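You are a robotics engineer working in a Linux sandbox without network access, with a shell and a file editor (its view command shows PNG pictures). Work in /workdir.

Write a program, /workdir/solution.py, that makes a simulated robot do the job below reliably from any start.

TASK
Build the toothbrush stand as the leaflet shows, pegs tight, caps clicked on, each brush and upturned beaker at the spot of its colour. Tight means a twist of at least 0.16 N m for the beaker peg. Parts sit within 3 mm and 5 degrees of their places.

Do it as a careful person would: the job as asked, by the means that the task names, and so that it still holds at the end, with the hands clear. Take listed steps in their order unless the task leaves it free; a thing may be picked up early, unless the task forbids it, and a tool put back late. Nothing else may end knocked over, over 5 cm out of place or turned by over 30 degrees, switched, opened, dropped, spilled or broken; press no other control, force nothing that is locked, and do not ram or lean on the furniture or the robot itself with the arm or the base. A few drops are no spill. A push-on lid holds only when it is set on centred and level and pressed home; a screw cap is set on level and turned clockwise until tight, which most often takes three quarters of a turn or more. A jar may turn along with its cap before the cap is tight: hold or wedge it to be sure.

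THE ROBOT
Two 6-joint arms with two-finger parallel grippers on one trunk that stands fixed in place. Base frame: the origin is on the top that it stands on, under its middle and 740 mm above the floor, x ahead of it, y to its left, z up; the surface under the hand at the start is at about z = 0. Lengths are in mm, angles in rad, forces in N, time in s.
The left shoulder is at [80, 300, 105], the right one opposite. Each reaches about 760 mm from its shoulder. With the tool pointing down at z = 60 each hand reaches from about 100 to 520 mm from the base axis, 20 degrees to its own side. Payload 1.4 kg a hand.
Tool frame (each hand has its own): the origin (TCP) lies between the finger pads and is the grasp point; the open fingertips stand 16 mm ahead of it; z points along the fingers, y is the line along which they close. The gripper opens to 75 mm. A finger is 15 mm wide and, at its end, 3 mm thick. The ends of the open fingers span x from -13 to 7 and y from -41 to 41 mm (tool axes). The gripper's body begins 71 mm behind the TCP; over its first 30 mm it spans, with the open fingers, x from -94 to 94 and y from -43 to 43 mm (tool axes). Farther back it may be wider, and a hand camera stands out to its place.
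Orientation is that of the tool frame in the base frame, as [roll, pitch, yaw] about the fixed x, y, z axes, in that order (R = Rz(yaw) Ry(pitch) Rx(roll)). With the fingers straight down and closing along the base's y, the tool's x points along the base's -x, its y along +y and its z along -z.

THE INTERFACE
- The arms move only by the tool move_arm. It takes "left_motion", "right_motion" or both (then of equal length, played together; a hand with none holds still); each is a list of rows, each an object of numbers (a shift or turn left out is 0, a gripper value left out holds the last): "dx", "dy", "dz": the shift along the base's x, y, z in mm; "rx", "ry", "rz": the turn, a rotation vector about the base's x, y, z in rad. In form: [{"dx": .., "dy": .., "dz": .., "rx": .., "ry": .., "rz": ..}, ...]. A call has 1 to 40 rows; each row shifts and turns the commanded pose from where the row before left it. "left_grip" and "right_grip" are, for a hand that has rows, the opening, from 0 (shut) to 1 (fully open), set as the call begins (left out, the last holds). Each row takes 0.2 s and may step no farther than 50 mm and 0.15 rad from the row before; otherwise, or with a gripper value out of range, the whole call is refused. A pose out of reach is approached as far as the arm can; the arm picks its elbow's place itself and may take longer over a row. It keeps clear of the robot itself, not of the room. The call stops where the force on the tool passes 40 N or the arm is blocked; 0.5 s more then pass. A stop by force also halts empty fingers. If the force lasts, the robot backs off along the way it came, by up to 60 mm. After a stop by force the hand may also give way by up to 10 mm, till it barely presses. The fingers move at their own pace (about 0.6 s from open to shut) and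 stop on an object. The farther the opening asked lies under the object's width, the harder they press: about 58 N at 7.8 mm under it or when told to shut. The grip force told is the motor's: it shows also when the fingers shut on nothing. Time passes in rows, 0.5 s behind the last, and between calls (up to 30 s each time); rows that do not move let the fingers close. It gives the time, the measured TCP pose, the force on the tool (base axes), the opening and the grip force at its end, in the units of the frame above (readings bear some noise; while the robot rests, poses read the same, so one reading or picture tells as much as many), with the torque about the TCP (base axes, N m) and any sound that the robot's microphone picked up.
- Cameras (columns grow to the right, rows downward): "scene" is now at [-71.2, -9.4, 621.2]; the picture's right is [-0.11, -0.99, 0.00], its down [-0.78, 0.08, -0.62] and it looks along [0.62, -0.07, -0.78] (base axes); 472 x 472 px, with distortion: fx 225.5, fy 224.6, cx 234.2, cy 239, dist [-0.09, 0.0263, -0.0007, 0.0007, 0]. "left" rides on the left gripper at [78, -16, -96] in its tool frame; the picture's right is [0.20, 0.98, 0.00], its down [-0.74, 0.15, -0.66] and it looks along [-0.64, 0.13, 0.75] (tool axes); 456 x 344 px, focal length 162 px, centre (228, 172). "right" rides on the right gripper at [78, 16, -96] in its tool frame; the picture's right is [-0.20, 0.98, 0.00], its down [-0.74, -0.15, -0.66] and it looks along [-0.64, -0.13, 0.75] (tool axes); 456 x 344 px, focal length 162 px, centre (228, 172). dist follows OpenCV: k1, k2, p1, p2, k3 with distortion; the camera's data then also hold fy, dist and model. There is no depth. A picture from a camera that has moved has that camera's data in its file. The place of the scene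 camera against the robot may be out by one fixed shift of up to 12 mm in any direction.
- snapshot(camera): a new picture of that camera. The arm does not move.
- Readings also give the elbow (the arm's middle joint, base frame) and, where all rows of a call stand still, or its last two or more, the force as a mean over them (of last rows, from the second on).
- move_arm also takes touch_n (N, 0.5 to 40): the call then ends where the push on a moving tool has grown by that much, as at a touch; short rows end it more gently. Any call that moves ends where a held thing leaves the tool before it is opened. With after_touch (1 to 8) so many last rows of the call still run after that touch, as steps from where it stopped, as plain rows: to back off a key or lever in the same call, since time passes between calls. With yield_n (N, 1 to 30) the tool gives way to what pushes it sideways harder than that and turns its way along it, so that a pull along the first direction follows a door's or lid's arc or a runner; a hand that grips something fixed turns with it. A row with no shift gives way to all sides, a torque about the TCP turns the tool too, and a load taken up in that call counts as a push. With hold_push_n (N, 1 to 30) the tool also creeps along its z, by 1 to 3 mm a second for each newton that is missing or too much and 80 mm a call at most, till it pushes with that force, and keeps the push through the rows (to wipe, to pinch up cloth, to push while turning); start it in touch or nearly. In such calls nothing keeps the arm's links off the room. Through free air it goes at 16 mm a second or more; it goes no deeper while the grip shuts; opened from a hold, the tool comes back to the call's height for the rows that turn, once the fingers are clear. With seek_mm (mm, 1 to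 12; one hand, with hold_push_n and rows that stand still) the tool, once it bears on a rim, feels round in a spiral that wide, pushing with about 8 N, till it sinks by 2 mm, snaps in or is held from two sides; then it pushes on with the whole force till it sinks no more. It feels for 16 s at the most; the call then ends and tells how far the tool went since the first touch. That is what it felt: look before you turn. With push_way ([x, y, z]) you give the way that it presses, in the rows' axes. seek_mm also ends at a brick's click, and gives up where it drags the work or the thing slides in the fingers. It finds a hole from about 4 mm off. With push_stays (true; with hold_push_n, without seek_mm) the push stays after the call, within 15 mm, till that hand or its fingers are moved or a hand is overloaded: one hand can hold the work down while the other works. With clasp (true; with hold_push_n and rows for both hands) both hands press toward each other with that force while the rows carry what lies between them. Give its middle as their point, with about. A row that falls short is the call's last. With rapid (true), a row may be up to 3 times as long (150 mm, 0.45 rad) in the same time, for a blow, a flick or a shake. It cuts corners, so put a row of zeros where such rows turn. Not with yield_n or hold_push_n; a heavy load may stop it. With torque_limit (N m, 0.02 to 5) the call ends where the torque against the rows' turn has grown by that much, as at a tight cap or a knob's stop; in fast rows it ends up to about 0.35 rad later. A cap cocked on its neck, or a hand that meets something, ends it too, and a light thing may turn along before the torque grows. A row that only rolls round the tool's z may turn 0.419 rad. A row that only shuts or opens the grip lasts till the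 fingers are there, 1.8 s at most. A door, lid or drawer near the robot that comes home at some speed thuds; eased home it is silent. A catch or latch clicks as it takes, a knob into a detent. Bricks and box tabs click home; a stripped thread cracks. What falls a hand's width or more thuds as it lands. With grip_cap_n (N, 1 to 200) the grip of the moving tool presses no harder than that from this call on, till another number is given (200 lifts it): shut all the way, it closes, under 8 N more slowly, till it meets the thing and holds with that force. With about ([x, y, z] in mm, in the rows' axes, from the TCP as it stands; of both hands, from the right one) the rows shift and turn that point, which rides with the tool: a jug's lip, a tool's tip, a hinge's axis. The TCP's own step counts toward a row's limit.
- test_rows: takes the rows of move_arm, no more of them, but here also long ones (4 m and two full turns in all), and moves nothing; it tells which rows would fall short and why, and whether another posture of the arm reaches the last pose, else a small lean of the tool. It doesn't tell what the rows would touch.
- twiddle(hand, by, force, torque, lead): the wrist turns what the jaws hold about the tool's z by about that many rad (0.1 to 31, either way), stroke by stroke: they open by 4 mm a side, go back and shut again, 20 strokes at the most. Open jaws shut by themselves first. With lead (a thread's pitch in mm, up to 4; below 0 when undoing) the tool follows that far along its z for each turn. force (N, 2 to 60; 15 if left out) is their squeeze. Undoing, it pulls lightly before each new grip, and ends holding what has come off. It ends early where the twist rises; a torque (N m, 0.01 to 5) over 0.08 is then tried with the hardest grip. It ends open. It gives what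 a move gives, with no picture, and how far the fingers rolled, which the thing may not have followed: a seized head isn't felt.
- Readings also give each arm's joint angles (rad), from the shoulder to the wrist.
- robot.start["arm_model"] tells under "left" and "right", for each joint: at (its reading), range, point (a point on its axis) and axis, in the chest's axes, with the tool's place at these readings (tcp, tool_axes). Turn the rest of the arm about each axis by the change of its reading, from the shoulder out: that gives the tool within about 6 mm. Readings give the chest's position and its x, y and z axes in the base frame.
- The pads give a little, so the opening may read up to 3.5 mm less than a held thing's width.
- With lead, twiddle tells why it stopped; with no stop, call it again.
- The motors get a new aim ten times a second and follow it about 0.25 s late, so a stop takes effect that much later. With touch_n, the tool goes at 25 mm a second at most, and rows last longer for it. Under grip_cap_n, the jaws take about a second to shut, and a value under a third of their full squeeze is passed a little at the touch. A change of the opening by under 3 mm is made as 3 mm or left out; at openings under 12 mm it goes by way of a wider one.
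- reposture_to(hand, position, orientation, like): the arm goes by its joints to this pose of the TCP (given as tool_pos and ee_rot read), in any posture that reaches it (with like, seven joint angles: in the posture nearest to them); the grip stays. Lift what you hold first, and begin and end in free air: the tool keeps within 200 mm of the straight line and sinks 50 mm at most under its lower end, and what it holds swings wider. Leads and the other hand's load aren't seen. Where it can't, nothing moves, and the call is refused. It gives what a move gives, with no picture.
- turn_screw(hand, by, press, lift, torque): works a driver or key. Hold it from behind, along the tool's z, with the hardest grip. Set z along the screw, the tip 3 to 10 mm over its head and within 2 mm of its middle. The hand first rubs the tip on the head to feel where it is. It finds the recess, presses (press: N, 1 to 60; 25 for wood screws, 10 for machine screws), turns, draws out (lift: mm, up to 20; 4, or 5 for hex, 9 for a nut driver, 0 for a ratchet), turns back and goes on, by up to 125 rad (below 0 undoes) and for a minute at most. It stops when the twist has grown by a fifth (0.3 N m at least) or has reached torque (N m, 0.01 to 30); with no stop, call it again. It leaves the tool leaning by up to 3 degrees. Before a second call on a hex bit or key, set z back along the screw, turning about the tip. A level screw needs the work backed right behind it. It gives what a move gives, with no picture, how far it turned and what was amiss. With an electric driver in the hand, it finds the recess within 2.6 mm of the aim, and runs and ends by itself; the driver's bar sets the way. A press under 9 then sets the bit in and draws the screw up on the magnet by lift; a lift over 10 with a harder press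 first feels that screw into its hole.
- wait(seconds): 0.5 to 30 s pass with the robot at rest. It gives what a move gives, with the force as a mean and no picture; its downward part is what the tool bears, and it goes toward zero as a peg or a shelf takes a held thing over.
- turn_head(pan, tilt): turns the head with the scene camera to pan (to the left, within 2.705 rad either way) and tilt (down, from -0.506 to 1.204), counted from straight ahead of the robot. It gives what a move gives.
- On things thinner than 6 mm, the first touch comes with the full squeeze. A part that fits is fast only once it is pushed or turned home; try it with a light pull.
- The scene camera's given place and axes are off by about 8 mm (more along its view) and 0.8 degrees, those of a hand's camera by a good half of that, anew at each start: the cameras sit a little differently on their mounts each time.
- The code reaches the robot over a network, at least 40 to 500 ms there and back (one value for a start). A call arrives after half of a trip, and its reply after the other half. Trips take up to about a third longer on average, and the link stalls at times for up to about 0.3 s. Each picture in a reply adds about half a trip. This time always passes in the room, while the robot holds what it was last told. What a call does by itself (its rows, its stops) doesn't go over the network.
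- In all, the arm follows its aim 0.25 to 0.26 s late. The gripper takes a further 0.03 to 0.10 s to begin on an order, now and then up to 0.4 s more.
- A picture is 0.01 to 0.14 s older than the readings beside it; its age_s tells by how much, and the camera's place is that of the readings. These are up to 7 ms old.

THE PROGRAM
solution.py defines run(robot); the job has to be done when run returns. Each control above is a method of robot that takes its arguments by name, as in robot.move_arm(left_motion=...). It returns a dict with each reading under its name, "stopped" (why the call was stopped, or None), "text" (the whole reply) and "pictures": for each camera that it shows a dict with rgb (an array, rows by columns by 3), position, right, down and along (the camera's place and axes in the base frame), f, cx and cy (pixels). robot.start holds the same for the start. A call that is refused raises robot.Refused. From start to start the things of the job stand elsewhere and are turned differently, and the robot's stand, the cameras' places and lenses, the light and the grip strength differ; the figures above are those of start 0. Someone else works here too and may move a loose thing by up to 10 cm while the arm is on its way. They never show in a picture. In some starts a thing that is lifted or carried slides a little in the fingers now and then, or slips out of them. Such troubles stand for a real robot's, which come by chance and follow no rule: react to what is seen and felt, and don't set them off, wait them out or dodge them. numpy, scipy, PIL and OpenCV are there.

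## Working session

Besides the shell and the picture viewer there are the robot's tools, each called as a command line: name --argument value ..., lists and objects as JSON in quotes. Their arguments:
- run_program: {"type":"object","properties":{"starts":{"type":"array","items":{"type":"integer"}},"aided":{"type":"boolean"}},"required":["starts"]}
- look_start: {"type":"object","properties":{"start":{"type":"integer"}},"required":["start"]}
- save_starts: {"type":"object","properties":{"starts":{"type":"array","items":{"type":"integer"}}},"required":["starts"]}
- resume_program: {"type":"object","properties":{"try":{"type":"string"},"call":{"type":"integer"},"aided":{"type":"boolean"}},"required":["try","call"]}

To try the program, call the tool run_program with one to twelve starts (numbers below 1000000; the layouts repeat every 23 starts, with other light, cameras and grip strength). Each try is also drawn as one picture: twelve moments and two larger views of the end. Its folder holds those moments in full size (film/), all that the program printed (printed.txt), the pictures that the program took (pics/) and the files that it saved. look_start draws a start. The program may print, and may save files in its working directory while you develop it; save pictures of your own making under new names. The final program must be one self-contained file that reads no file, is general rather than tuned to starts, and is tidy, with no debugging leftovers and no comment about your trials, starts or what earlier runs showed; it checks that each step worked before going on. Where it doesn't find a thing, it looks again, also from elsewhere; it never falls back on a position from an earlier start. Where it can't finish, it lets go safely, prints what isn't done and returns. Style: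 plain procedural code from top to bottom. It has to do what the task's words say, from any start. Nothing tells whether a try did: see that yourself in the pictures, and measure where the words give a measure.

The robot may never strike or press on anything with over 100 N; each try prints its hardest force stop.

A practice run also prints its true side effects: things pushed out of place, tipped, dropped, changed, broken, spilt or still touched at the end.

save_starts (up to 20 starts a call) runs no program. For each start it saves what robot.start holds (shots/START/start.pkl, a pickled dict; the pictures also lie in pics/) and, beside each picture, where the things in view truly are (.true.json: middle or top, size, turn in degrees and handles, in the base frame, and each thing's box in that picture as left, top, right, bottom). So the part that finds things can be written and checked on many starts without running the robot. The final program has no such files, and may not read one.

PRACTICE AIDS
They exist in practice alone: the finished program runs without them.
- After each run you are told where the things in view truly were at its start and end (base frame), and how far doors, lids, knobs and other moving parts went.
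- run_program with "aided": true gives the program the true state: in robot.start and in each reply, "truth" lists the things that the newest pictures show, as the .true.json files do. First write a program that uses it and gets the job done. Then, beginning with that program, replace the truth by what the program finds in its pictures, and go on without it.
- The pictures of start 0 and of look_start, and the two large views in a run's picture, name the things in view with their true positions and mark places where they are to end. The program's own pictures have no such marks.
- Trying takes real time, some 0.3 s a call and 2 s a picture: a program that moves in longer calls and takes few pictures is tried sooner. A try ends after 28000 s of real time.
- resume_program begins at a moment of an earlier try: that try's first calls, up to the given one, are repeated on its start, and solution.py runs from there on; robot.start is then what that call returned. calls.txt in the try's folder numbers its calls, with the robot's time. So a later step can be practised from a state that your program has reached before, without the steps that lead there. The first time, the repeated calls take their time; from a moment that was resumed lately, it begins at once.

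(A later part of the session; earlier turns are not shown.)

```bash
cd /workdir/dev; export OMP_NUM_THREADS=1; python - <<'EOF'
from ed import sub
sub('g_plan.py','''    centres, radii = robot_balls(arm, joints, np.r_[hand_balls(arm, gap), np.c_[load, np.full(len(load), 2)]])
    radii = radii + np.clip(radii - 8, 0, 5)
''','''    centres, radii = robot_balls(arm, joints, np.r_[hand_balls(arm, gap), np.c_[load, np.full(len(load), 2)]])
    radii[:len(LINK_BALLS + HAND_BALLS + CAMERA_BALLS)] += 4
''')
sub('b_parts.py','turns=24, squeeze=200):','turns=24, squeeze=200, spare=7.0):')
sub('b_parts.py','squeeze=squeeze, grasps=None,','squeeze=squeeze, spare=spare, grasps=None,\n              ')
sub('b_parts.py','holds=[(0, 112, 11.5, 6)])','holds=[(0, 112, 11.5, 6)], spare=5)')
sub('j_grasp.py','''SPARE = 7.0


''','')
sub('j_grasp.py','np.arange(-12, 12) * PI / 12]).T','np.arange(-24, 24) * PI / 24]).T')
sub('j_grasp.py','2 * SPARE','2 * thing.kind.spare')
s=open('/workdir/src/k_steps.py').read().replace('2 * SPARE','2 * thing.kind.spare').replace('joint(94, tilts=(-0.3, 0.8))','joint(86, tilts=(-0.3, 1.1))').replace('shift(SPOTS[k, 0], 0, 19)','shift(SPOTS[k, 0], 0, 27)');open('/workdir/src/k_steps.py','w').write(s)
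EOF
cd ..; cat > dev/t9.py <<'EOF'
from fake import *
for s in (9,15,22):
  m,v=truth_world(s);W=m.world
  print([(t.name,m.middle_of(t).round().tolist()) for t in W.things if t.pose is not None])
  for t in m.named('beaker'):
    G=m.grasps_of(t.kind)
    for a in W.arms:
      C=m.assess(a,t,t.pose,25);print(t.paint,a.side,[(int(np.degrees(G.tilt[v])),round(C[v].min(),1).item()) for v in range(len(C)) if C[v].min()<99])
EOF
python dev/t9.py; timeout 400 python dev/t8.py 0,9
```

```text
[('foot', [211.0, 199.0, 11.0]), ('leaflet', [462.0, -48.0, 132.0]), ('rack', [64.0, -99.0, 25.0]), ('holder', [490.0, 309.0, 10.0]), ('post', [510.0, 329.0, 61.0]), ('post', [470.0, 289.0, 61.0]), ('brush', [77.0, -84.0, 89.0]), ('brush', [20.0, -140.0, 89.0]), ('brush', [105.0, -56.0, 89.0]), ('brush', [48.0, -112.0, 89.0]), ('bridge', [247.0, 7.0, 6.0]), ('dish', [367.0, 149.0, 9.0]), ('beaker', [-112.0, 25.0, 43.0]), ('beaker', [-67.0, 242.0, 43.0]), ('peg', [323.0, 548.0, 16.0]), ('peg', [565.0, 480.0, 16.0]), ('cap', [287.0, 467.0, 10.0]), ('cap', [350.0, 455.0, 10.0])]
green left []
green right []
orange left [(-14, 0.3), (-7, 0.3), (0, 0.4), (29, 1.7)]
orange right [(67, 2.6)]
[('foot', [211.0, 199.0, 11.0]), ('leaflet', [554.0, -2.0, 132.0]), ('rack', [64.0, -99.0, 25.0]), ('holder', [490.0, 309.0, 10.0]), ('post', [510.0, 329.0, 61.0]), ('post', [470.0, 289.0, 61.0]), ('brush', [77.0, -84.0, 89.0]), ('brush', [20.0, -140.0, 89.0]), ('brush', [105.0, -56.0, 89.0]), ('brush', [48.0, -112.0, 89.0]), ('bridge', [253.0, 20.0, 6.0]), ('dish', [440.0, 222.0, 9.0]), ('beaker', [-153.0, 21.0, 43.0]), ('beaker', [-54.0, 103.0, 43.0]), ('peg', [360.0, 496.0, 16.0]), ('peg', [597.0, 338.0, 16.0]), ('cap', [269.0, 397.0, 10.0]), ('cap', [294.0, 433.0, 10.0])]
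green left [(37, 2.2), (45, 2.4), (52, 3.3)]
green right [(-14, 1.5), (37, 2.4), (45, 1.8), (52, 2.5)]
orange left [(-59, 3.4), (-52, 1.8), (-45, 0.9), (-37, 0.8), (-29, 0.7), (-22, 0.7), (-14, 0.5), (-7, 0.5), (0, 0.5), (7, 1.3), (22, 0.7), (29, 0.5), (37, 0.5), (45, 0.7), (52, 0.8), (59, 1.0)]
orange right [(-59, 3.5), (-52, 2.6), (-45, 2.2), (-37, 1.4), (-29, 0.9), (-22, 0.7), (-14, 0.7), (-7, 1.0), (0, 2.1), (7, 1.1), (14, 0.9), (22, 1.0), (29, 0.9), (37, 0.9), (45, 1.0), (52, 1.3)]
[('foot', [211.0, 199.0, 11.0]), ('leaflet', [531.0, 2.0, 132.0]), ('rack', [64.0, -99.0, 25.0]), ('holder', [490.0, 309.0, 10.0]), ('post', [510.0, 329.0, 61.0]), ('post', [470.0, 289.0, 61.0]), ('brush', [77.0, -84.0, 89.0]), ('brush', [20.0, -140.0, 89.0]), ('brush', [105.0, -56.0, 89.0]), ('brush', [48.0, -112.0, 89.0]), ('bridge', [263.0, -54.0, 6.0]), ('dish', [382.0, 185.0, 9.0]), ('beaker', [-128.0, 24.0, 43.0]), ('beaker', [-60.0, 91.0, 43.0]), ('peg', [524.0, 417.0, 16.0]), ('peg', [696.0, 341.0, 16.0]), ('cap', [271.0, 427.0, 10.0]), ('cap', [440.0, 350.0, 10.0])]
green left []
green right []
orange left [(-52, 1.5), (-45, 1.1), (-37, 1.0), (-29, 0.9), (-22, 1.0), (-14, 1.0), (-7, 0.6), (0, 0.8), (22, 1.6), (29, 0.8), (37, 0.6), (45, 0.6), (52, 1.0), (59, 1.1)]
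orange right [(-29, 1.1), (-22, 1.0), (-14, 1.0), (-7, 1.0), (0, 1.0), (7, 0.9), (14, 1.2), (22, 1.2), (29, 1.2), (37, 1.2), (45, 1.3), (52, 1.5), (59, 4.7)]
0 34s  | dish l0:7.4 | post l0:5.7 | post l22:5.9 | bridge r0:6.6 | cap l0:7.2 | cap r22:7.6 | peg l-105:19.6 r68:12.3 l0:5.9 | peg l60:12.2 r0:5.8 | beaker r22:6.5 | beaker r22:6.5 | brush r60:9.4 | brush r60:7.6 | brush r60:8.3 | brush r60:7.5
9 87s  | dish l-15:7.2 | post l15:5.9 | post l0:5.6 | bridge l7:7.6 | cap l7:7.3 | cap l7:7.3 | peg l75:12.6 l0:5.7 | peg l120:18.4 l60:11.9 l0:5.7 | beaker FAIL | beaker l30:7.9 | brush FAIL | brush FAIL | brush r60:8.0 | brush FAIL
```

```bash
cd /workdir; export OMP_NUM_THREADS=1; cat > dev/t9.py <<'EOF'
from fake import *
import itertools
m,v=truth_world(9);W=m.world;W.spots=np.eye(6);foot=m.named('foot')[0]
for name,paint,place in m.places():
    t=[t for t in m.named(name) if t.place is None and paint in(None,t.paint)][0]
    if name!='brush': t.place=place;t.pose=foot.pose@place
G=m.grasps_of(m.KINDS['brush']);valid=G.cost<np.inf;G.cost=np.zeros_like(G.cost)
goal={p:pl for n,p,pl in m.places() if n=='brush'}
for paint in('pink','red','dark','yellow'):
    t=[t for t in m.named('brush') if t.paint==paint][0]
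    A=[m.assess(a,t,t.pose,62)<np.inf for a in W.arms];B=[m.assess(a,t,foot.pose@goal[paint],100)<np.inf for a in W.arms]
    print(paint)
    for v in range(17,35):
        if any(x[v].any() for x in A+B): print('%4.0f'%np.degrees(G.tilt[v]),'  '.join(''.join('.pgB'[int(a)+2*int(b)] for a,b in zip(A[k][v],B[k][v])) for k in(0,1)),' ',''.join('.o'[int(x)] for x in valid[v]))
    t.pose=foot.pose@goal[paint]
EOF
python dev/t9.py; python - <<'EOF'
import pickle
for s in range(0,40,3):
    st=pickle.load(open(f'/workdir/shots/{s}/start.pkl','rb'));print(s,[round(x) for x in st['pictures']['scene']['position']],st['head pan, tilt'] if 'head pan, tilt' in st else '')
EOF
```

```text
pink
 -52 p......................p  .................pB.....   oooooooooooooooooooooooo
 -45 p......................p  .................pB.....   oooooooooooooooooooooooo
 -38 p......................p  .................pp.....   oooooooooooooooooooooooo
 -30 p......................p  ..................p.....   oooooooooooooooooooooooo
 -22 .......................p  ..................p.....   o...o.o.o...oooooooooooo
 -15 .......................p  ..................p.....   ......o.......ooooooooo.
  -7 .......................p  ........................   ......o........ooooooo..
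  30 ..................gg....  ........................   ......o...........o.....
  38 ...........pppp....g....  ..g.....................   ......o...........o.....
  45 ...........ppp..p.......  ggggg...................   ....ooooo.........o.....
  52 ...........ppp..pp......  ..ggggp................g   .ooooooooooo......o.....
  60 ...........ppp..pp......  ..ggggp................g   oooooooooooooo.oo.o.oo.o
  68 ...........ppp..pp......  ..gggBg................g   oooooooooooooooooooooooo
  75 ............pp..........  ...gBBg.................   oooooooooooooooooooooooo
red
 -52 ......................pp  .................pp.....   oooooooooooooooooooooooo
 -45 ......................pp  .................pp.....   oooooooooooooooooooooooo
 -38 ......................pp  .................pp.....   oooooooooooooooooooooooo
 -30 ......................pp  ..................p.....   oooooooooooooooooooooooo
 -22 ......................pp  ..................p.....   o...o.o.o...oooooooooooo
 -15 ......................pp  ........................   ......o.......ooooooooo.
  -7 .......................p  ........................   ......o........ooooooo..
  30 ............p......gg...  ........................   ......o...........o.....
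  38 ...........pppp....g....  ........................   ......o...........o.....
  45 ...........ppp.pp.......  ........................   ....ooooo.........o.....
  52 ...........ppp.pp.......  ......p.................   .ooooooooooo......o.....
  60 ...........pp...p.......  ....gp..................   oooooooooooooo.oo.o.oo.o
  68 ...........pp...p.......  ....gB..................   oooooooooooooooooooooooo
  75 ............p...........  ...ggg..................   oooooooooooooooooooooooo
dark
 -52 ......................pp  ..................g.....   oooooooooooooooooooooooo
 -45 ......................pp  ..................g.....   oooooooooooooooooooooooo
 -38 ......................pp  ..................g.....   oooooooooooooooooooooooo
 -30 ......................pp  ........................   oooooooooooooooooooooooo
 -22 ......................pp  ........................   o...o.o.o...oooooooooooo
 -15 .......................p  ........................   ......o.......ooooooooo.
  38 ..........ppppp.........  gg......................   ......o...........o.....
  45 ..........pppppp........  gggg...................g   ....ooooo.........o.....
  52 ..........pppppp........  gggggg.................g   .ooooooooooo......o.....
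  60 ..........pppp.p........  ggggggg................g   oooooooooooooo.oo.o.oo.o
  68 ...........ppppp........  ..ggggg................g   oooooooooooooooooooooooo
  75 .............p..........  ..ggggg................g   oooooooooooooooooooooooo
yellow
 -52 ......................p.  ........................   oooooooooooooooooooooooo
 -45 ......................pp  ........................   oooooooooooooooooooooooo
 -38 ......................pp  ........................   oooooooooooooooooooooooo
 -30 ......................p.  ........................   oooooooooooooooooooooooo
 -22 ......................p.  ........................   o...o.o.o...oooooooooooo
  15 ..............pp........  ........................   ........................
  22 ...........ppppp........  ........................   ......o.................
  30 ...........ppppp...p....  ........................   ......o...........o.....
  38 ..........pppppp........  ........................   ......o...........o.....
  45 ..........pppppp........  ........................   ....ooooo.........o.....
  52 ..........ppppp.........  ........................   .ooooooooooo......o.....
  60 ..........ppppp.........  ........................   oooooooooooooo.oo.o.oo.o
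  68 ..........ppppp.........  .....g..................   oooooooooooooooooooooooo
  75 .............p..........  ....ggg.................   oooooooooooooooooooooooo
0 [-71, -9, 621] [-0.105, 0.902]
3 [-89, -17, 604] [-0.236, 1.108]
6 [-75, -12, 617] [-0.143, 0.949]
9 [-99, 33, 602] [0.501, 1.141]
12 [-76, -11, 616] [-0.134, 0.969]
15 [-100, 26, 600] [0.408, 1.182]
18 [-71, -15, 622] [-0.162, 0.888]
21 [-77, -17, 616] [-0.202, 0.967]
24 [-89, -11, 604] [-0.159, 1.112]
27 [-85, -5, 607] [-0.065, 1.077]
30 [-79, -5, 613] [-0.061, 1.004]
33 [-73, -20, 621] [-0.222, 0.904]
36 [-85, -13, 608] [-0.173, 1.065]
39 [-84, -21, 610] [-0.272, 1.031]
```

```bash
cd /workdir/dev; export OMP_NUM_THREADS=1; python - <<'EOF'
from ed import sub
s=open('/workdir/src/j_grasp.py').read()
a=s.index('def site(')
s=s[:a]+'''def site(thing, pose, joint, blocked=()):
    """A pose of a thing with the costs of both arms. Grasps that its symmetry makes alike count as their best one."""
    costs = np.array([assess(arm, thing, pose, joint) for arm in world.arms])
    for k in blocked:
        costs[k] += 3
    costs = costs.reshape(2, costs.shape[1], thing.kind.symmetry, -1)
    return Bag(pose=pose, joint=joint, costs=costs.min(2), copies=costs.argmin(2))


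def stopovers(thing, count):
    """Where a thing could be set down to be gripped anew: at random on bare table, or a brush in the rack."""
    others = [other for other in obstacles() if other is not thing]
    if thing.name == "brush":
        _, holes, depth = FIXTURES["brush"]
        for pose in named("rack")[0].pose @ shift(np.array(holes), 0, depth):
            if all(norm(other.pose[:3, 3] - pose[:3, 3]) > 15 for other in named("brush") if other.pose is not None):
                yield from ((pose @ turn(Z, yaw), JOINTS["rack"]) for yaw in np.arange(8) * PI / 4)
    points = table_points()
    points = points[np.min([distances(points + [0, 0, 5], other) for other in others], 0) > 50]
    nearness = np.exp(-(norm(points - named("foot")[0].pose[:3, 3], axis=1) / 220) ** 2)
    for point in RANDOM.choice(points, count, p=nearness / nearness.sum()):
        rest = thing.kind.rests[RANDOM.integers(len(thing.kind.rests))]
        pose = shift(*point) @ turn(Z, RANDOM.uniform(-PI, PI)) @ shift(*-carry(rest, thing.points).mean(0)[:2]) @ rest
        outline = carry(pose, thing.points)
        if min(distances(outline, other).min() for other in others) > 25 and all(over_table(p, 60) for p in outline[::10]):
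            yield pose, JOINTS["table"]


def plan(thing, place, count):
    """The first move on the cheapest way to a place on the foot, with stopovers unless count is 0; or None."""
    sites = [site(thing, thing.pose, thing.joint, thing.missed), site(thing, named("foot")[0].pose @ place, JOINTS[thing.name])]
    if not all((entry.costs < np.inf).any() for entry in sites):
        return None
    sites += [site(thing, *stop) for stop in thing.stops + (list(stopovers(thing, count)) if count else [])]
    table = np.array([entry.costs.ravel() for entry in sites])
    moves = np.array([(row + table).min(1) for row in table]) + 5
    totals, onward = dijkstra(np.where(moves < np.inf, moves, 0), indices=1, return_predecessors=True)
    if totals[0] == np.inf:
        return None
    start, end, later = sites[0], sites[onward[0]], onward[onward[0]]
    k = np.unravel_index((start.costs + end.costs).argmin(), start.costs.shape)
    grasps, period = grasps_of(thing.kind), start.costs.shape[2]
    which = (k[1], start.copies[k] * period + k[2])
    return Bag(thing=thing, arm=world.arms[k[0]], key=(k[0],) + which, grasp=grasps.poses[which], back=grasps.back[which],
               width=grasps.width[k[1]], opening=grasps.width[k[1]] + 2 * thing.kind.spare, tilt=grasps.tilt[k[1]],
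               goal=end.pose @ turn(Z, (end.copies[k] - start.copies[k]) * 2 * PI / thing.kind.symmetry), joint=end.joint,
               place=place if end is sites[1] else None, cost=totals[0],
               stops=[(sites[later].pose, sites[later].joint)] if later > 1 else [])


def choose(tasks):
    """The best next move for any of some things with their places."""
    for count in (0, 60, 150, 300):
        moves = []
        for thing, place in tasks:
            moves += filter(None, [plan(thing, place, count)])
            if moves and count:
                break
        if moves:
            return min(moves, key=lambda move: move.cost)
    raise Setback("no way to take the %s to its place" % tasks[0][0].name)
'''
s=s.replace('def assess(arm, thing, pose, lift, extra=0.0):','def assess(arm, thing, pose, joint):')
s=s.replace('''    costs = np.where(tools[..., 2, 2] < -0.2, grasps.cost + extra, np.inf)
''','''    tilt = grasps.tilt[:, None]
    allowed = (tools[..., 2, 2] < -0.2) & (tilt > joint.tilts[0] - 0.01) & (tilt < joint.tilts[1] + 0.01)
    costs = np.where(allowed, grasps.cost + joint.care * np.abs(tilt), np.inf)
''').replace('(0, 8, lift / 2, lift)','(0, 8, joint.lift / 2, joint.lift)')
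open('/workdir/src/j_grasp.py','w').write(s)
s=open('/workdir/src/b_parts.py').read()
s+='''

def joint(depth, ends=((0, 0, 0),), tilts=(-0.3, 0.6), care=0.5):
    """How a thing goes into its place: how deep, which of its points must meet, and how far the hand may tilt to it."""
    return Bag(depth=depth, lift=max(depth + 14, 24), ends=np.array(ends, float), tilts=tilts, care=care)


JOINTS = {
    "table": joint(0, tilts=(-PI, PI), care=0),
    "holder": joint(13, tilts=(-PI, PI), care=0),
    "rack": joint(46, tilts=(-0.3, 1.35), care=0),
    "dish": joint(6, [(-70, 0, 0), (70, 0, 0)]),
    "post": joint(13, tilts=(-0.55, 0.95)),
    "bridge": joint(21, [(-SOCKET_X, 0, 0), (SOCKET_X, 0, 0)]),
    "cap": joint(9),
    "peg": joint(10.5, tilts=(0, 0)),
    "beaker": joint(84, tilts=(-0.6, 1.1)),
    "brush": joint(86, tilts=(-0.3, 1.35)),
}
'''
open('/workdir/src/b_parts.py','w').write(s)
s=open('/workdir/src/k_steps.py').read()
a=s.index('def fit_part');b=s.index('def places')
s=s[:a]+'''def make(move):
    thing, arm = move.thing, move.arm
    print(" move", thing.name, thing.paint, arm.side, "tilt %.0f cost %.1f" % (np.degrees(move.tilt), move.cost), move.goal[:3, 3].round())  # dev
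    pick(thing, move)
    thing.joint, thing.stops = move.joint, move.stops
    if move.joint.depth:
        insert(arm, move.goal, move.joint)
    else:
        set_down(arm, move.goal)
    thing.place = move.place
    let_go(arm)
    print("  placed", thing.name, untwist(inv(move.goal) @ thing.pose).round(3))  # dev


def tasks_of(step):
    """The things that could go to the open places of a step."""
    return [(thing, place) for name, paint, place in step if not any(thing.place is place for thing in named(name))
            for thing in named(name) if thing.place is None and paint in (None, thing.paint)]


def build():
    for step in world.steps:
        while tasks_of(step):
            checkpoint()  # dev
            make(choose(tasks_of(step)))


def places():
    """The steps of the leaflet: each a list of a kind of thing, its paint if that matters, and its place on the foot."""
    brushes, beakers = linear_sum_assignment(-world.spots[:4, :4])[1], linear_sum_assignment(-world.spots[4:, 4:])[1] + 4
    return [[("dish", None, shift(z=14.5))], [("post", None, shift(x, 0, 7.5)) for x in (-SOCKET_X, SOCKET_X)],
            [("bridge", None, shift(z=100.8))], [("cap", None, shift(x, 0, 112.8)) for x in (-SOCKET_X, SOCKET_X)],
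            [("peg", None, shift(x, 0, FOOT_TOP)) for x in (-STUD_X, STUD_X)],
            [("beaker", paint, shift(SPOTS[k, 0], 0, 31.5)) for paint, k in zip(SPOT_PAINTS[4:], beakers)],
            [("brush", paint, shift(SPOTS[k, 0], 0, 27)) for paint, k in zip(SPOT_PAINTS, brushes)]]
'''
s=s.replace('move.width + 2 * thing.kind.spare','move.opening').replace('shift(z=move.lift)','shift(z=thing.joint.lift)')
s=s.replace('''    print("    down", height_over(arm, goal).round(2))  # dev
    let_go(arm)
''','''    print("    down", height_over(arm, goal).round(2))  # dev
''')
open('/workdir/src/k_steps.py','w').write(s)
sub('y_setup.py','missed=[], sighting=None','missed=[], stops=[], sighting=None,\n                                      joint=JOINTS[FIXTURES[name][0] if name in FIXTURES else "table"]')
EOF
cat > t8.py <<'EOF'
from fake import *
for s in (range(23) if sys.argv[1]=='all' else map(int,sys.argv[1].split(','))):
    m,v=truth_world(s);W=m.world;W.spots=np.eye(6);foot=m.named('foot')[0];o='';t0=time.time()
    if len(sys.argv)>2:
        R=np.random.default_rng(int(sys.argv[2]))
        for a in W.arms: a.errors[:6]=R.normal(size=6)*[.01,.015,.025,.045,.02,.045]
    for step in m.places():
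      o+=' | '+step[0][0];n=0
      while [x for x in m.tasks_of(step) if x[0].pose is not None]:
        T=[x for x in m.tasks_of(step) if x[0].pose is not None];n+=1
        try:
            if n>12: raise m.Setback('')
            mv=m.choose(T);a=mv.arm;t=mv.thing;o+=' %s%.0f:%.1f'%(a.side[0],np.degrees(mv.tilt),mv.cost)
            tool=t.pose@mv.grasp
            if m.route(a,m.joints_for(a,tool@m.shift(z=-mv.back)),mv.opening) is None: o+=' NOROUTE1'
            a.joints=m.joints_for(a,m.shift(z=t.joint.lift)@tool);a.held=t;t.holder=a;t.pose=np.linalg.inv(mv.grasp);t.handled=True
            if m.route(a,m.joints_for(a,m.shift(z=mv.joint.lift)@mv.goal@mv.grasp),mv.width) is None: o+=' NOROUTE2'
            a.held=t.holder=None;t.pose=mv.goal;a.joints=m.joints_for(a,mv.goal@mv.grasp@m.shift(z=-mv.back))
            if m.route(a,a.rest,mv.opening) is None: o+=' NOROUTE3'
            a.joints=a.rest;t.joint,t.stops,t.place=mv.joint,mv.stops,mv.place
        except m.Setback as e:
            o+=' FAIL';t,place=T[0];t.place=place;t.pose=foot.pose@place;t.handled=True
    print(s,'%.0fs'%(time.time()-t0),o,flush=True)
EOF
cd ..; (python dev/t8.py 9,15,22,0,1,2,3,4,5,6 > /tmp/t8a.txt 2>&1 &  python dev/t8.py 7,8,10,11,12,13,14,16,17,18,19,20,21 > /tmp/t8b.txt 2>&1 &) ; cat > src/z_run.py <<'EOF'


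def run(robot):
    set_up(robot)
    survey()
    world.steps = places()
    build()
EOF
cat > dev/tail.py <<'EOF'


# ---- development harness
import pickle, time, traceback, os
np.set_printoptions(precision=3, suppress=True, linewidth=200)


class Counted:
    def __init__(self, robot, calls):
        self.robot, self.calls, self.start, self.Refused, self.time, self.truth = robot, calls, robot.start, robot.Refused, 0, {}

    def __getattr__(self, name):
        def call(**kw):
            reply = getattr(self.robot, name)(**kw)
            self.calls += 1
            self.time = reply.get("time_s", self.time)
            if name != "snapshot" and (reply.get("stopped") or extra(reply)):
                print("      #%d %s" % (self.calls, name), reply.get("stopped"), extra(reply))
            if name == "snapshot":
                self.picture = (kw["camera"], reply["pictures"][kw["camera"]])
            if reply.get("truth"):
                self.truth = reply["truth"]
            return reply
        return call


def extra(reply):
    return [l for l in reply["text"].split("\n") if l and not l.startswith(("left_", "right_", "left joints", "right joints", "time_s", "chest", "head pan", "truth", "stops so"))]


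def checkpoint():
    robot, world.robot = world.robot, None
    pickle.dump((world.__dict__, RANDOM.bit_generator.state), open("cp_%04d.pkl" % robot.calls, "wb"))
    world.robot = robot
    print("== checkpoint", robot.calls, "t=%.0f" % robot.time, "cpu=%.0f" % time.process_time())


_study = study


def study(view, first=()):
    robot, world.robot = world.robot, None
    if hasattr(robot, "picture") and KEEP:
        pickle.dump((world.__dict__, robot.picture, list(first)), open("st_%04d.pkl" % robot.calls, "wb"))
    world.robot = robot
    print("#%d" % robot.calls, end="")
    return _study(view, first)


def restore(state):
    world.__dict__.update(state)
    for thing in world.things:
        thing.kind = KINDS[thing.name]
        thing.solids, thing.points = thing.kind.solids, thing.kind.points


def report():
    for thing in world.things:
        if thing.pose is not None and not thing.holder:
            print("  at", thing.name, thing.paint, carry(thing.pose, (thing.points.max(0) + thing.points.min(0)) / 2).round(1), np.degrees(np.arctan2(thing.pose[1, 0], thing.pose[0, 0])).round(1))


_run = run


def run(robot):
    try:
        if RESUME:
            state, seed = pickle.load(open(RESUME, "rb"))
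            restore(state)
            RANDOM.bit_generator.state = seed
            world.robot = Counted(robot, int(RESUME[-8:-4]))
            resume()
        else:
            _run(Counted(robot, 0))
    except BaseException:
        print(traceback.format_exc()[-900:])
    print("END t=%.0f cpu=%.0f" % (world.robot.time, time.process_time()))
    if REPORT:
        report()


def resume():
    build()
EOF
cat > dev/build.py <<'EOF'
"""build.py final | build.py [resume=path] [exp=file] [report]"""
import sys,glob,re
src=''.join(open(f).read() for f in sorted(glob.glob('/workdir/src/*.py')))
A=dict((a.split('=')+[1])[:2] for a in sys.argv[1:])
if 'final' in A:
    src=''.join(l for l in src.splitlines(True) if not l.rstrip().endswith('# dev'));src=re.sub(r'\n{4,}','\n\n\n',src)
else:
    src+=open('/workdir/dev/tail.py').read()+'\nRESUME=%r\nREPORT=%r\nKEEP=%r\n'%(A.get('resume') and '/workdir/'+A['resume'],'report' in A,'nokeep' not in A)
    if 'exp' in A: src+=open('/workdir/dev/'+A['exp']).read()
compile(src,'solution.py','exec');open('/workdir/solution.py','w').write(src)
EOF
python - <<'EOF'
import re
f='/workdir/src/k_steps.py';s=open(f).read();a=s.index('def extra(');b=s.index('def make(');open(f,'w').write(s[:a]+s[b:])
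EOF
cat > dev/x1.py <<'EOF'
def build():
    checkpoint()
    print(world.spots.round(1))
    for arm in world.arms: print(arm.errors[:12]*1e3, arm.lag*1e3, arm.rest)
EOF
python dev/build.py exp=x1.py report; sleep 240; cat /tmp/t8a.txt /tmp/t8b.txt
```

```text
9 26s  | dish l-15:7.2 | post l0:5.8 l0:5.8 | bridge l7:7.6 | cap l7:7.3 l7:7.3 | peg l75:12.6 l0:5.7 l120:18.4 l60:11.9 l0:5.7 | beaker l30:7.9 FAIL | brush r68:8.8 r68:9.1 l-15:13.6 r52:7.5 l52:15.4 r75:8.8
15 37s  | dish l-15:7.4 | post l0:5.8 l0:5.8 | bridge l7:7.5 | cap l7:7.3 l7:7.3 | peg l68:12.2 l0:5.6 l-45:12.6 l0:5.7 | beaker l30:6.7 l38:8.7 NOROUTE1 NOROUTE2 | brush r68:8.8 r68:9.1 l-15:13.6 r52:7.5 l52:15.3 r75:8.7
22 19s  | dish l0:7.4 | post l0:5.8 l0:5.8 | bridge r30:7.5 | cap l7:7.3 l7:7.3 | peg l-45:12.1 l0:5.6 FAIL | beaker l30:7.0 FAIL | brush r68:8.8 r68:9.1 l-15:13.6 r52:7.5 l52:15.3 r75:8.7
0 38s  | dish l0:7.3 | post l0:5.7 l22:5.9 | bridge r0:6.6 | cap r0:7.1 l0:7.2 | peg l-105:19.6 r68:12.1 r0:5.8 l60:12.4 l0:5.9 | beaker r22:6.5 r22:6.5 | brush r60:7.4 r60:7.7 r75:9.1 r75:8.6
1 34s  | dish l7:7.6 | post l0:5.6 l30:6.0 | bridge r0:6.6 | cap l-7:7.3 r30:8.0 | peg l75:12.6 r0:5.8 l60:12.1 r0:5.9 | beaker r15:6.2 r22:6.6 | brush r60:7.5 r68:8.3 r75:9.1 r75:8.6
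2 47s  | dish l0:7.3 | post l0:5.7 l22:5.9 | bridge l7:6.8 | cap l0:7.2 r0:7.3 NOROUTE1 NOROUTE2 | peg l68:12.4 r0:5.9 l82:18.7 NOROUTE2 l60:12.2 l0:5.9 | beaker r22:6.9 NOROUTE2 l38:7.5 | brush r60:7.4 r60:7.7 r75:9.1 r75:8.6
missing peg
7 26s  | dish l0:7.3 | post l0:5.7 l22:5.9 | bridge r0:6.6 | cap l0:7.2 r0:7.3 | peg l-112:18.7 l60:12.1 r0:5.8 | beaker r22:6.1 r15:6.6 | brush r60:7.5 r60:7.7 r75:9.1 r75:8.6
8 34s  | dish r-15:7.2 | post l0:5.7 l22:5.9 | bridge r0:6.6 | cap l0:7.2 r-7:7.5 | peg l60:12.2 r0:5.8 l60:12.3 l0:5.9 | beaker r22:6.4 r30:6.6 | brush r60:7.4 r60:7.7 r75:9.1 NOROUTE2 r75:8.6
10 37s  | dish r7:7.5 | post l0:5.6 l22:5.9 | bridge r0:6.6 | cap r0:7.1 r7:7.3 | peg l68:12.1 r0:5.6 FAIL | beaker r15:6.2 r7:13.0 l45:7.3 | brush r60:7.6 r75:10.0 r60:14.5 r60:7.6 FAIL
11 33s  | dish l0:7.3 | post l0:5.7 l22:5.9 | bridge r0:6.6 | cap r0:7.2 l0:7.2 | peg l68:12.6 r0:5.8 r-45:13.9 l0:5.9 | beaker r22:6.4 r15:6.7 | brush r60:7.4 r60:7.7 r75:9.1 r75:8.6
12 37s  | dish r-7:7.2 | post l0:5.7 l22:5.9 | bridge r0:6.6 | cap l0:7.2 r0:7.4 | peg l60:12.3 r0:5.8 l98:18.7 l60:12.2 l0:5.9 | beaker r22:6.5 r-30:6.8 | brush r60:7.5 r60:7.7 r75:9.1 r75:8.6 NOROUTE2
13 38s  | dish l15:7.9 | post l0:5.7 l22:5.9 | bridge r0:6.6 | cap l0:7.2 r15:7.5 | peg l68:12.3 r0:5.8 l-45:12.5 l0:5.9 | beaker r22:6.6 NOROUTE2 r38:7.1 NOROUTE2 | brush r60:7.4 r60:7.7 r75:9.1 NOROUTE2 r75:8.6
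```

run_program --starts '[0,3,9,10]'

```text
start 0: the program crashed; ended at 0 s after 0 calls; force stops 0; side effects: none; picture: runs/008_start0/film.png
truly, at the start (base frame, mm): drip dish middle [486.0, 249.0, 10.0], turned 94.0 degrees; brush bridge middle [436.0, -156.0, 6.0], turned 128.0 degrees; bamboo post middle [378.0, 243.0, 65.0], turned -90.0 degrees; bamboo post middle [378.0, 187.0, 65.0], turned -90.0 degrees; green beaker middle [374.0, -525.0, 43.0], turned -119.0 degrees; orange beaker middle [231.0, -334.0, 43.0], turned 126.0 degrees; red toothbrush middle [365.0, -355.0, 97.0], turned -90.0 degrees; yellow toothbrush middle [365.0, -435.0, 97.0], turned -90.0 degrees; pink toothbrush middle [365.0, -315.0, 97.0], turned -90.0 degrees; black toothbrush middle [365.0, -395.0, 97.0], turned -90.0 degrees; post cap middle [132.0, 37.0, 9.0], turned 167.0 degrees; beaker peg middle [163.0, 344.0, 16.0], turned 74.0 degrees; post cap middle [181.0, 238.0, 9.0], turned 179.0 degrees; beaker peg middle [375.0, 317.0, 16.0], turned -45.0 degrees; mouthwash bottle middle [703.0, 470.0, 107.0], turned -95.0 degrees; lid middle [703.0, 470.0, 202.0], turned -95.0 degrees
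truly, at the end (base frame, mm): drip dish middle [486.0, 249.0, 10.0], turned 94.0 degrees; brush bridge middle [436.0, -156.0, 6.0], turned 128.0 degrees; bamboo post middle [378.0, 243.0, 65.0], turned -90.0 degrees; bamboo post middle [378.0, 187.0, 65.0], turned -90.0 degrees; green beaker middle [374.0, -525.0, 43.0], turned -119.0 degrees; orange beaker middle [231.0, -334.0, 43.0], turned 126.0 degrees; red toothbrush middle [365.0, -355.0, 97.0], turned -90.0 degrees; yellow toothbrush middle [365.0, -435.0, 97.0], turned -90.0 degrees; pink toothbrush middle [365.0, -315.0, 97.0], turned -90.0 degrees; black toothbrush middle [365.0, -395.0, 97.0], turned -90.0 degrees; post cap middle [132.0, 37.0, 9.0], turned 167.0 degrees; beaker peg middle [163.0, 344.0, 16.0], turned 74.0 degrees; post cap middle [181.0, 238.0, 9.0], turned 179.0 degrees; beaker peg middle [375.0, 317.0, 16.0], turned -45.0 degrees; mouthwash bottle middle [703.0, 470.0, 107.0], turned -95.0 degrees; lid middle [703.0, 470.0, 202.0], turned -95.0 degrees
Traceback (most recent call last):
  File "solution.py", line 1572, in run
    _run(Counted(robot, 0))
    ~~~~^^^^^^^^^^^^^^^^^^^
  File "solution.py", line 1495, in run
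    survey()
    ~~~~~~^^
  File "solution.py", line 1185, in survey
    study(view)
    ~~~~~^^^^^^
  File "solution.py", line 1541, in study
    pickle.dump((world.__dict__, robot.picture, list(first)), open("st_%04d.pkl" % robot.calls, "wb"))
    ~~~~~~~~~~~^^^^^^^^^^^^^^^^^^^^^^^^^^^^^^^^^^^^^^^^^^^^^^^^^^^^^^^^^^^^^^^^^^^^^^^^^^^^^^^^^^^^^^^
AttributeError: Can't get local object 'Counted.__getattr__.<locals>.call'

Traceback (most recent call last):
  File "solution.py", line 1575, in run
    print("END t=%.0f cpu=%.0f" % (world.robot.time, time.process_time()))
                                   ^^^^^^^^^^^^^^^^
AttributeError: 'NoneType' object has no attribute 'time'

start 3: the program crashed; ended at 0 s after 0 calls; force stops 0; side effects: none; picture: runs/008_start3/film.png
truly, at the start (base frame, mm): drip dish middle [416.0, 31.0, 10.0], turned -21.0 degrees; brush bridge middle [433.0, -171.0, 6.0], turned 114.0 degrees; bamboo post middle [378.0, 243.0, 65.0], turned -90.0 degrees; bamboo post middle [378.0, 187.0, 65.0], turned -90.0 degrees; green beaker middle [230.0, -504.0, 43.0], turned 167.0 degrees; orange beaker middle [121.0, -169.0, 43.0], turned 175.0 degrees; red toothbrush middle [365.0, -355.0, 97.0], turned -90.0 degrees; yellow toothbrush middle [368.0, -431.0, 97.0], turned -105.0 degrees; pink toothbrush middle [365.0, -315.0, 97.0], turned -90.0 degrees; black toothbrush middle [365.0, -395.0, 97.0], turned -90.0 degrees; post cap middle [159.0, 152.0, 9.0], turned -36.0 degrees; beaker peg middle [276.0, 324.0, 16.0], turned -22.0 degrees; post cap middle [272.0, 191.0, 9.0], turned 90.0 degrees; beaker peg middle [447.0, 283.0, 16.0], turned 96.0 degrees; mouthwash bottle middle [703.0, 470.0, 107.0], turned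 -95.0 degrees; lid middle [703.0, 470.0, 202.0], turned -95.0 degrees
truly, at the end (base frame, mm): drip dish middle [416.0, 31.0, 10.0], turned -21.0 degrees; brush bridge middle [433.0, -171.0, 6.0], turned 114.0 degrees; bamboo post middle [378.0, 243.0, 65.0], turned -90.0 degrees; bamboo post middle [378.0, 187.0, 65.0], turned -90.0 degrees; green beaker middle [230.0, -504.0, 43.0], turned 167.0 degrees; orange beaker middle [121.0, -169.0, 43.0], turned 175.0 degrees; red toothbrush middle [365.0, -355.0, 97.0], turned -90.0 degrees; yellow toothbrush middle [368.0, -431.0, 97.0], turned -105.0 degrees; pink toothbrush middle [365.0, -315.0, 97.0], turned -90.0 degrees; black toothbrush middle [365.0, -395.0, 97.0], turned -90.0 degrees; post cap middle [159.0, 152.0, 9.0], turned -36.0 degrees; beaker peg middle [276.0, 324.0, 16.0], turned -22.0 degrees; post cap middle [272.0, 191.0, 9.0], turned 90.0 degrees; beaker peg middle [447.0, 283.0, 16.0], turned 96.0 degrees; mouthwash bottle middle [703.0, 470.0, 107.0], turned -95.0 degrees; lid middle [703.0, 470.0, 202.0], turned -95.0 degrees
Traceback (most recent call last):
  File "solution.py", line 1572, in run
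    _run(Counted(robot, 0))
    ~~~~^^^^^^^^^^^^^^^^^^^
  File "solution.py", line 1495, in run
    survey()
    ~~~~~~^^
  File "solution.py", line 1185, in survey
    study(view)
    ~~~~~^^^^^^
  File "solution.py", line 1541, in study
    pickle.dump((world.__dict__, robot.picture, list(first)), open("st_%04d.pkl" % robot.calls, "wb"))
    ~~~~~~~~~~~^^^^^^^^^^^^^^^^^^^^^^^^^^^^^^^^^^^^^^^^^^^^^^^^^^^^^^^^^^^^^^^^^^^^^^^^^^^^^^^^^^^^^^^
AttributeError: Can't get local object 'Counted.__getattr__.<locals>.call'

Traceback (most recent call last):
  File "solution.py", line 1575, in run
    print("END t=%.0f cpu=%.0f" % (world.robot.time, time.process_time()))
                                   ^^^^^^^^^^^^^^^^
AttributeError: 'NoneType' object has no attribute 'time'

start 9: the program crashed; ended at 0 s after 0 calls; force stops 0; side effects: none; picture: runs/008_start9/film.png
truly, at the start (base frame, mm): drip dish middle [367.0, 149.0, 10.0], turned -22.0 degrees; brush bridge middle [247.0, 7.0, 6.0], turned -171.0 degrees; bamboo post middle [510.0, 329.0, 65.0], turned -135.0 degrees; bamboo post middle [470.0, 289.0, 65.0], turned -135.0 degrees; green beaker middle [-112.0, 25.0, 43.0], turned 156.0 degrees; orange beaker middle [-67.0, 242.0, 43.0], turned -65.0 degrees; red toothbrush middle [78.0, -85.0, 97.0], turned -135.0 degrees; yellow toothbrush middle [21.0, -141.0, 97.0], turned -135.0 degrees; pink toothbrush middle [106.0, -57.0, 97.0], turned -135.0 degrees; black toothbrush middle [49.0, -113.0, 97.0], turned -135.0 degrees; post cap middle [287.0, 467.0, 9.0], turned -41.0 degrees; beaker peg middle [323.0, 548.0, 16.0], turned -85.0 degrees; post cap middle [350.0, 455.0, 9.0], turned 167.0 degrees; beaker peg middle [565.0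, 480.0, 16.0], turned 176.0 degrees; shower gel bottle middle [151.0, -490.0, 88.0], turned -130.0 degrees; leaflet middle [475.0, -62.0, 133.0], turned -138.0 degrees
truly, at the end (base frame, mm): drip dish middle [367.0, 149.0, 10.0], turned -22.0 degrees; brush bridge middle [247.0, 7.0, 6.0], turned -171.0 degrees; bamboo post middle [510.0, 329.0, 65.0], turned -135.0 degrees; bamboo post middle [470.0, 289.0, 65.0], turned -135.0 degrees; green beaker middle [-112.0, 25.0, 43.0], turned 156.0 degrees; orange beaker middle [-67.0, 242.0, 43.0], turned -65.0 degrees; red toothbrush middle [78.0, -85.0, 97.0], turned -135.0 degrees; yellow toothbrush middle [21.0, -141.0, 97.0], turned -135.0 degrees; pink toothbrush middle [106.0, -57.0, 97.0], turned -135.0 degrees; black toothbrush middle [49.0, -113.0, 97.0], turned -135.0 degrees; post cap middle [287.0, 467.0, 9.0], turned -41.0 degrees; beaker peg middle [323.0, 548.0, 16.0], turned -85.0 degrees; post cap middle [350.0, 455.0, 9.0], turned 167.0 degrees; beaker peg middle [565.0, 480.0, 16.0], turned 176.0 degrees; shower gel bottle middle [151.0, -490.0, 88.0], turned -130.0 degrees; leaflet middle [475.0, -62.0, 133.0], turned -138.0 degrees
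Traceback (most recent call last):
  File "solution.py", line 1572, in run
    _run(Counted(robot, 0))
    ~~~~^^^^^^^^^^^^^^^^^^^
  File "solution.py", line 1495, in run
    survey()
    ~~~~~~^^
  File "solution.py", line 1185, in survey
    study(view)
    ~~~~~^^^^^^
  File "solution.py", line 1541, in study
    pickle.dump((world.__dict__, robot.picture, list(first)), open("st_%04d.pkl" % robot.calls, "wb"))
    ~~~~~~~~~~~^^^^^^^^^^^^^^^^^^^^^^^^^^^^^^^^^^^^^^^^^^^^^^^^^^^^^^^^^^^^^^^^^^^^^^^^^^^^^^^^^^^^^^^
AttributeError: Can't get local object 'Counted.__getattr__.<locals>.call'

Traceback (most recent call last):
  File "solution.py", line 1575, in run
    print("END t=%.0f cpu=%.0f" % (world.robot.time, time.process_time()))
                                   ^^^^^^^^^^^^^^^^
AttributeError: 'NoneType' object has no attribute 'time'

start 10: the program crashed; ended at 0 s after 0 calls; force stops 0; side effects: none; picture: runs/008_start10/film.png
truly, at the start (base frame, mm): drip dish middle [445.0, -20.0, 10.0], turned -15.0 degrees; brush bridge middle [411.0, -185.0, 6.0], turned -57.0 degrees; bamboo post middle [378.0, 193.0, 65.0], turned -90.0 degrees; bamboo post middle [378.0, 137.0, 65.0], turned -90.0 degrees; green beaker middle [169.0, -499.0, 43.0], turned 54.0 degrees; orange beaker middle [202.0, -404.0, 43.0], turned 148.0 degrees; red toothbrush middle [365.0, -405.0, 97.0], turned -90.0 degrees; yellow toothbrush middle [365.0, -485.0, 97.0], turned -90.0 degrees; pink toothbrush middle [365.0, -365.0, 97.0], turned -90.0 degrees; black toothbrush middle [365.0, -445.0, 97.0], turned -90.0 degrees; post cap middle [355.0, 48.0, 9.0], turned 99.0 degrees; beaker peg middle [357.0, 321.0, 16.0], turned 150.0 degrees; post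 cap middle [259.0, 126.0, 9.0], turned -150.0 degrees; beaker peg middle [336.0, 213.0, 16.0], turned 43.0 degrees; mouthwash bottle middle [703.0, 420.0, 107.0], turned -95.0 degrees; lid middle [703.0, 420.0, 202.0], turned -95.0 degrees
truly, at the end (base frame, mm): drip dish middle [445.0, -20.0, 10.0], turned -15.0 degrees; brush bridge middle [411.0, -185.0, 6.0], turned -57.0 degrees; bamboo post middle [378.0, 193.0, 65.0], turned -90.0 degrees; bamboo post middle [378.0, 137.0, 65.0], turned -90.0 degrees; green beaker middle [169.0, -499.0, 43.0], turned 54.0 degrees; orange beaker middle [202.0, -404.0, 43.0], turned 148.0 degrees; red toothbrush middle [365.0, -405.0, 97.0], turned -90.0 degrees; yellow toothbrush middle [365.0, -485.0, 97.0], turned -90.0 degrees; pink toothbrush middle [365.0, -365.0, 97.0], turned -90.0 degrees; black toothbrush middle [365.0, -445.0, 97.0], turned -90.0 degrees; post cap middle [355.0, 48.0, 9.0], turned 99.0 degrees; beaker peg middle [357.0, 321.0, 16.0], turned 150.0 degrees; post cap middle [259.0, 126.0, 9.0], turned -150.0 degrees; beaker peg middle [336.0, 213.0, 16.0], turned 43.0 degrees; mouthwash bottle middle [703.0, 420.0, 107.0], turned -95.0 degrees; lid middle [703.0, 420.0, 202.0], turned -95.0 degrees
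Traceback (most recent call last):
  File "solution.py", line 1572, in run
    _run(Counted(robot, 0))
    ~~~~^^^^^^^^^^^^^^^^^^^
  File "solution.py", line 1495, in run
    survey()
    ~~~~~~^^
  File "solution.py", line 1185, in survey
    study(view)
    ~~~~~^^^^^^
  File "solution.py", line 1541, in study
    pickle.dump((world.__dict__, robot.picture, list(first)), open("st_%04d.pkl" % robot.calls, "wb"))
    ~~~~~~~~~~~^^^^^^^^^^^^^^^^^^^^^^^^^^^^^^^^^^^^^^^^^^^^^^^^^^^^^^^^^^^^^^^^^^^^^^^^^^^^^^^^^^^^^^^
AttributeError: Can't get local object 'Counted.__getattr__.<locals>.call'

Traceback (most recent call last):
  File "solution.py", line 1575, in run
    print("END t=%.0f cpu=%.0f" % (world.robot.time, time.process_time()))
                                   ^^^^^^^^^^^^^^^^
AttributeError: 'NoneType' object has no attribute 'time'
```

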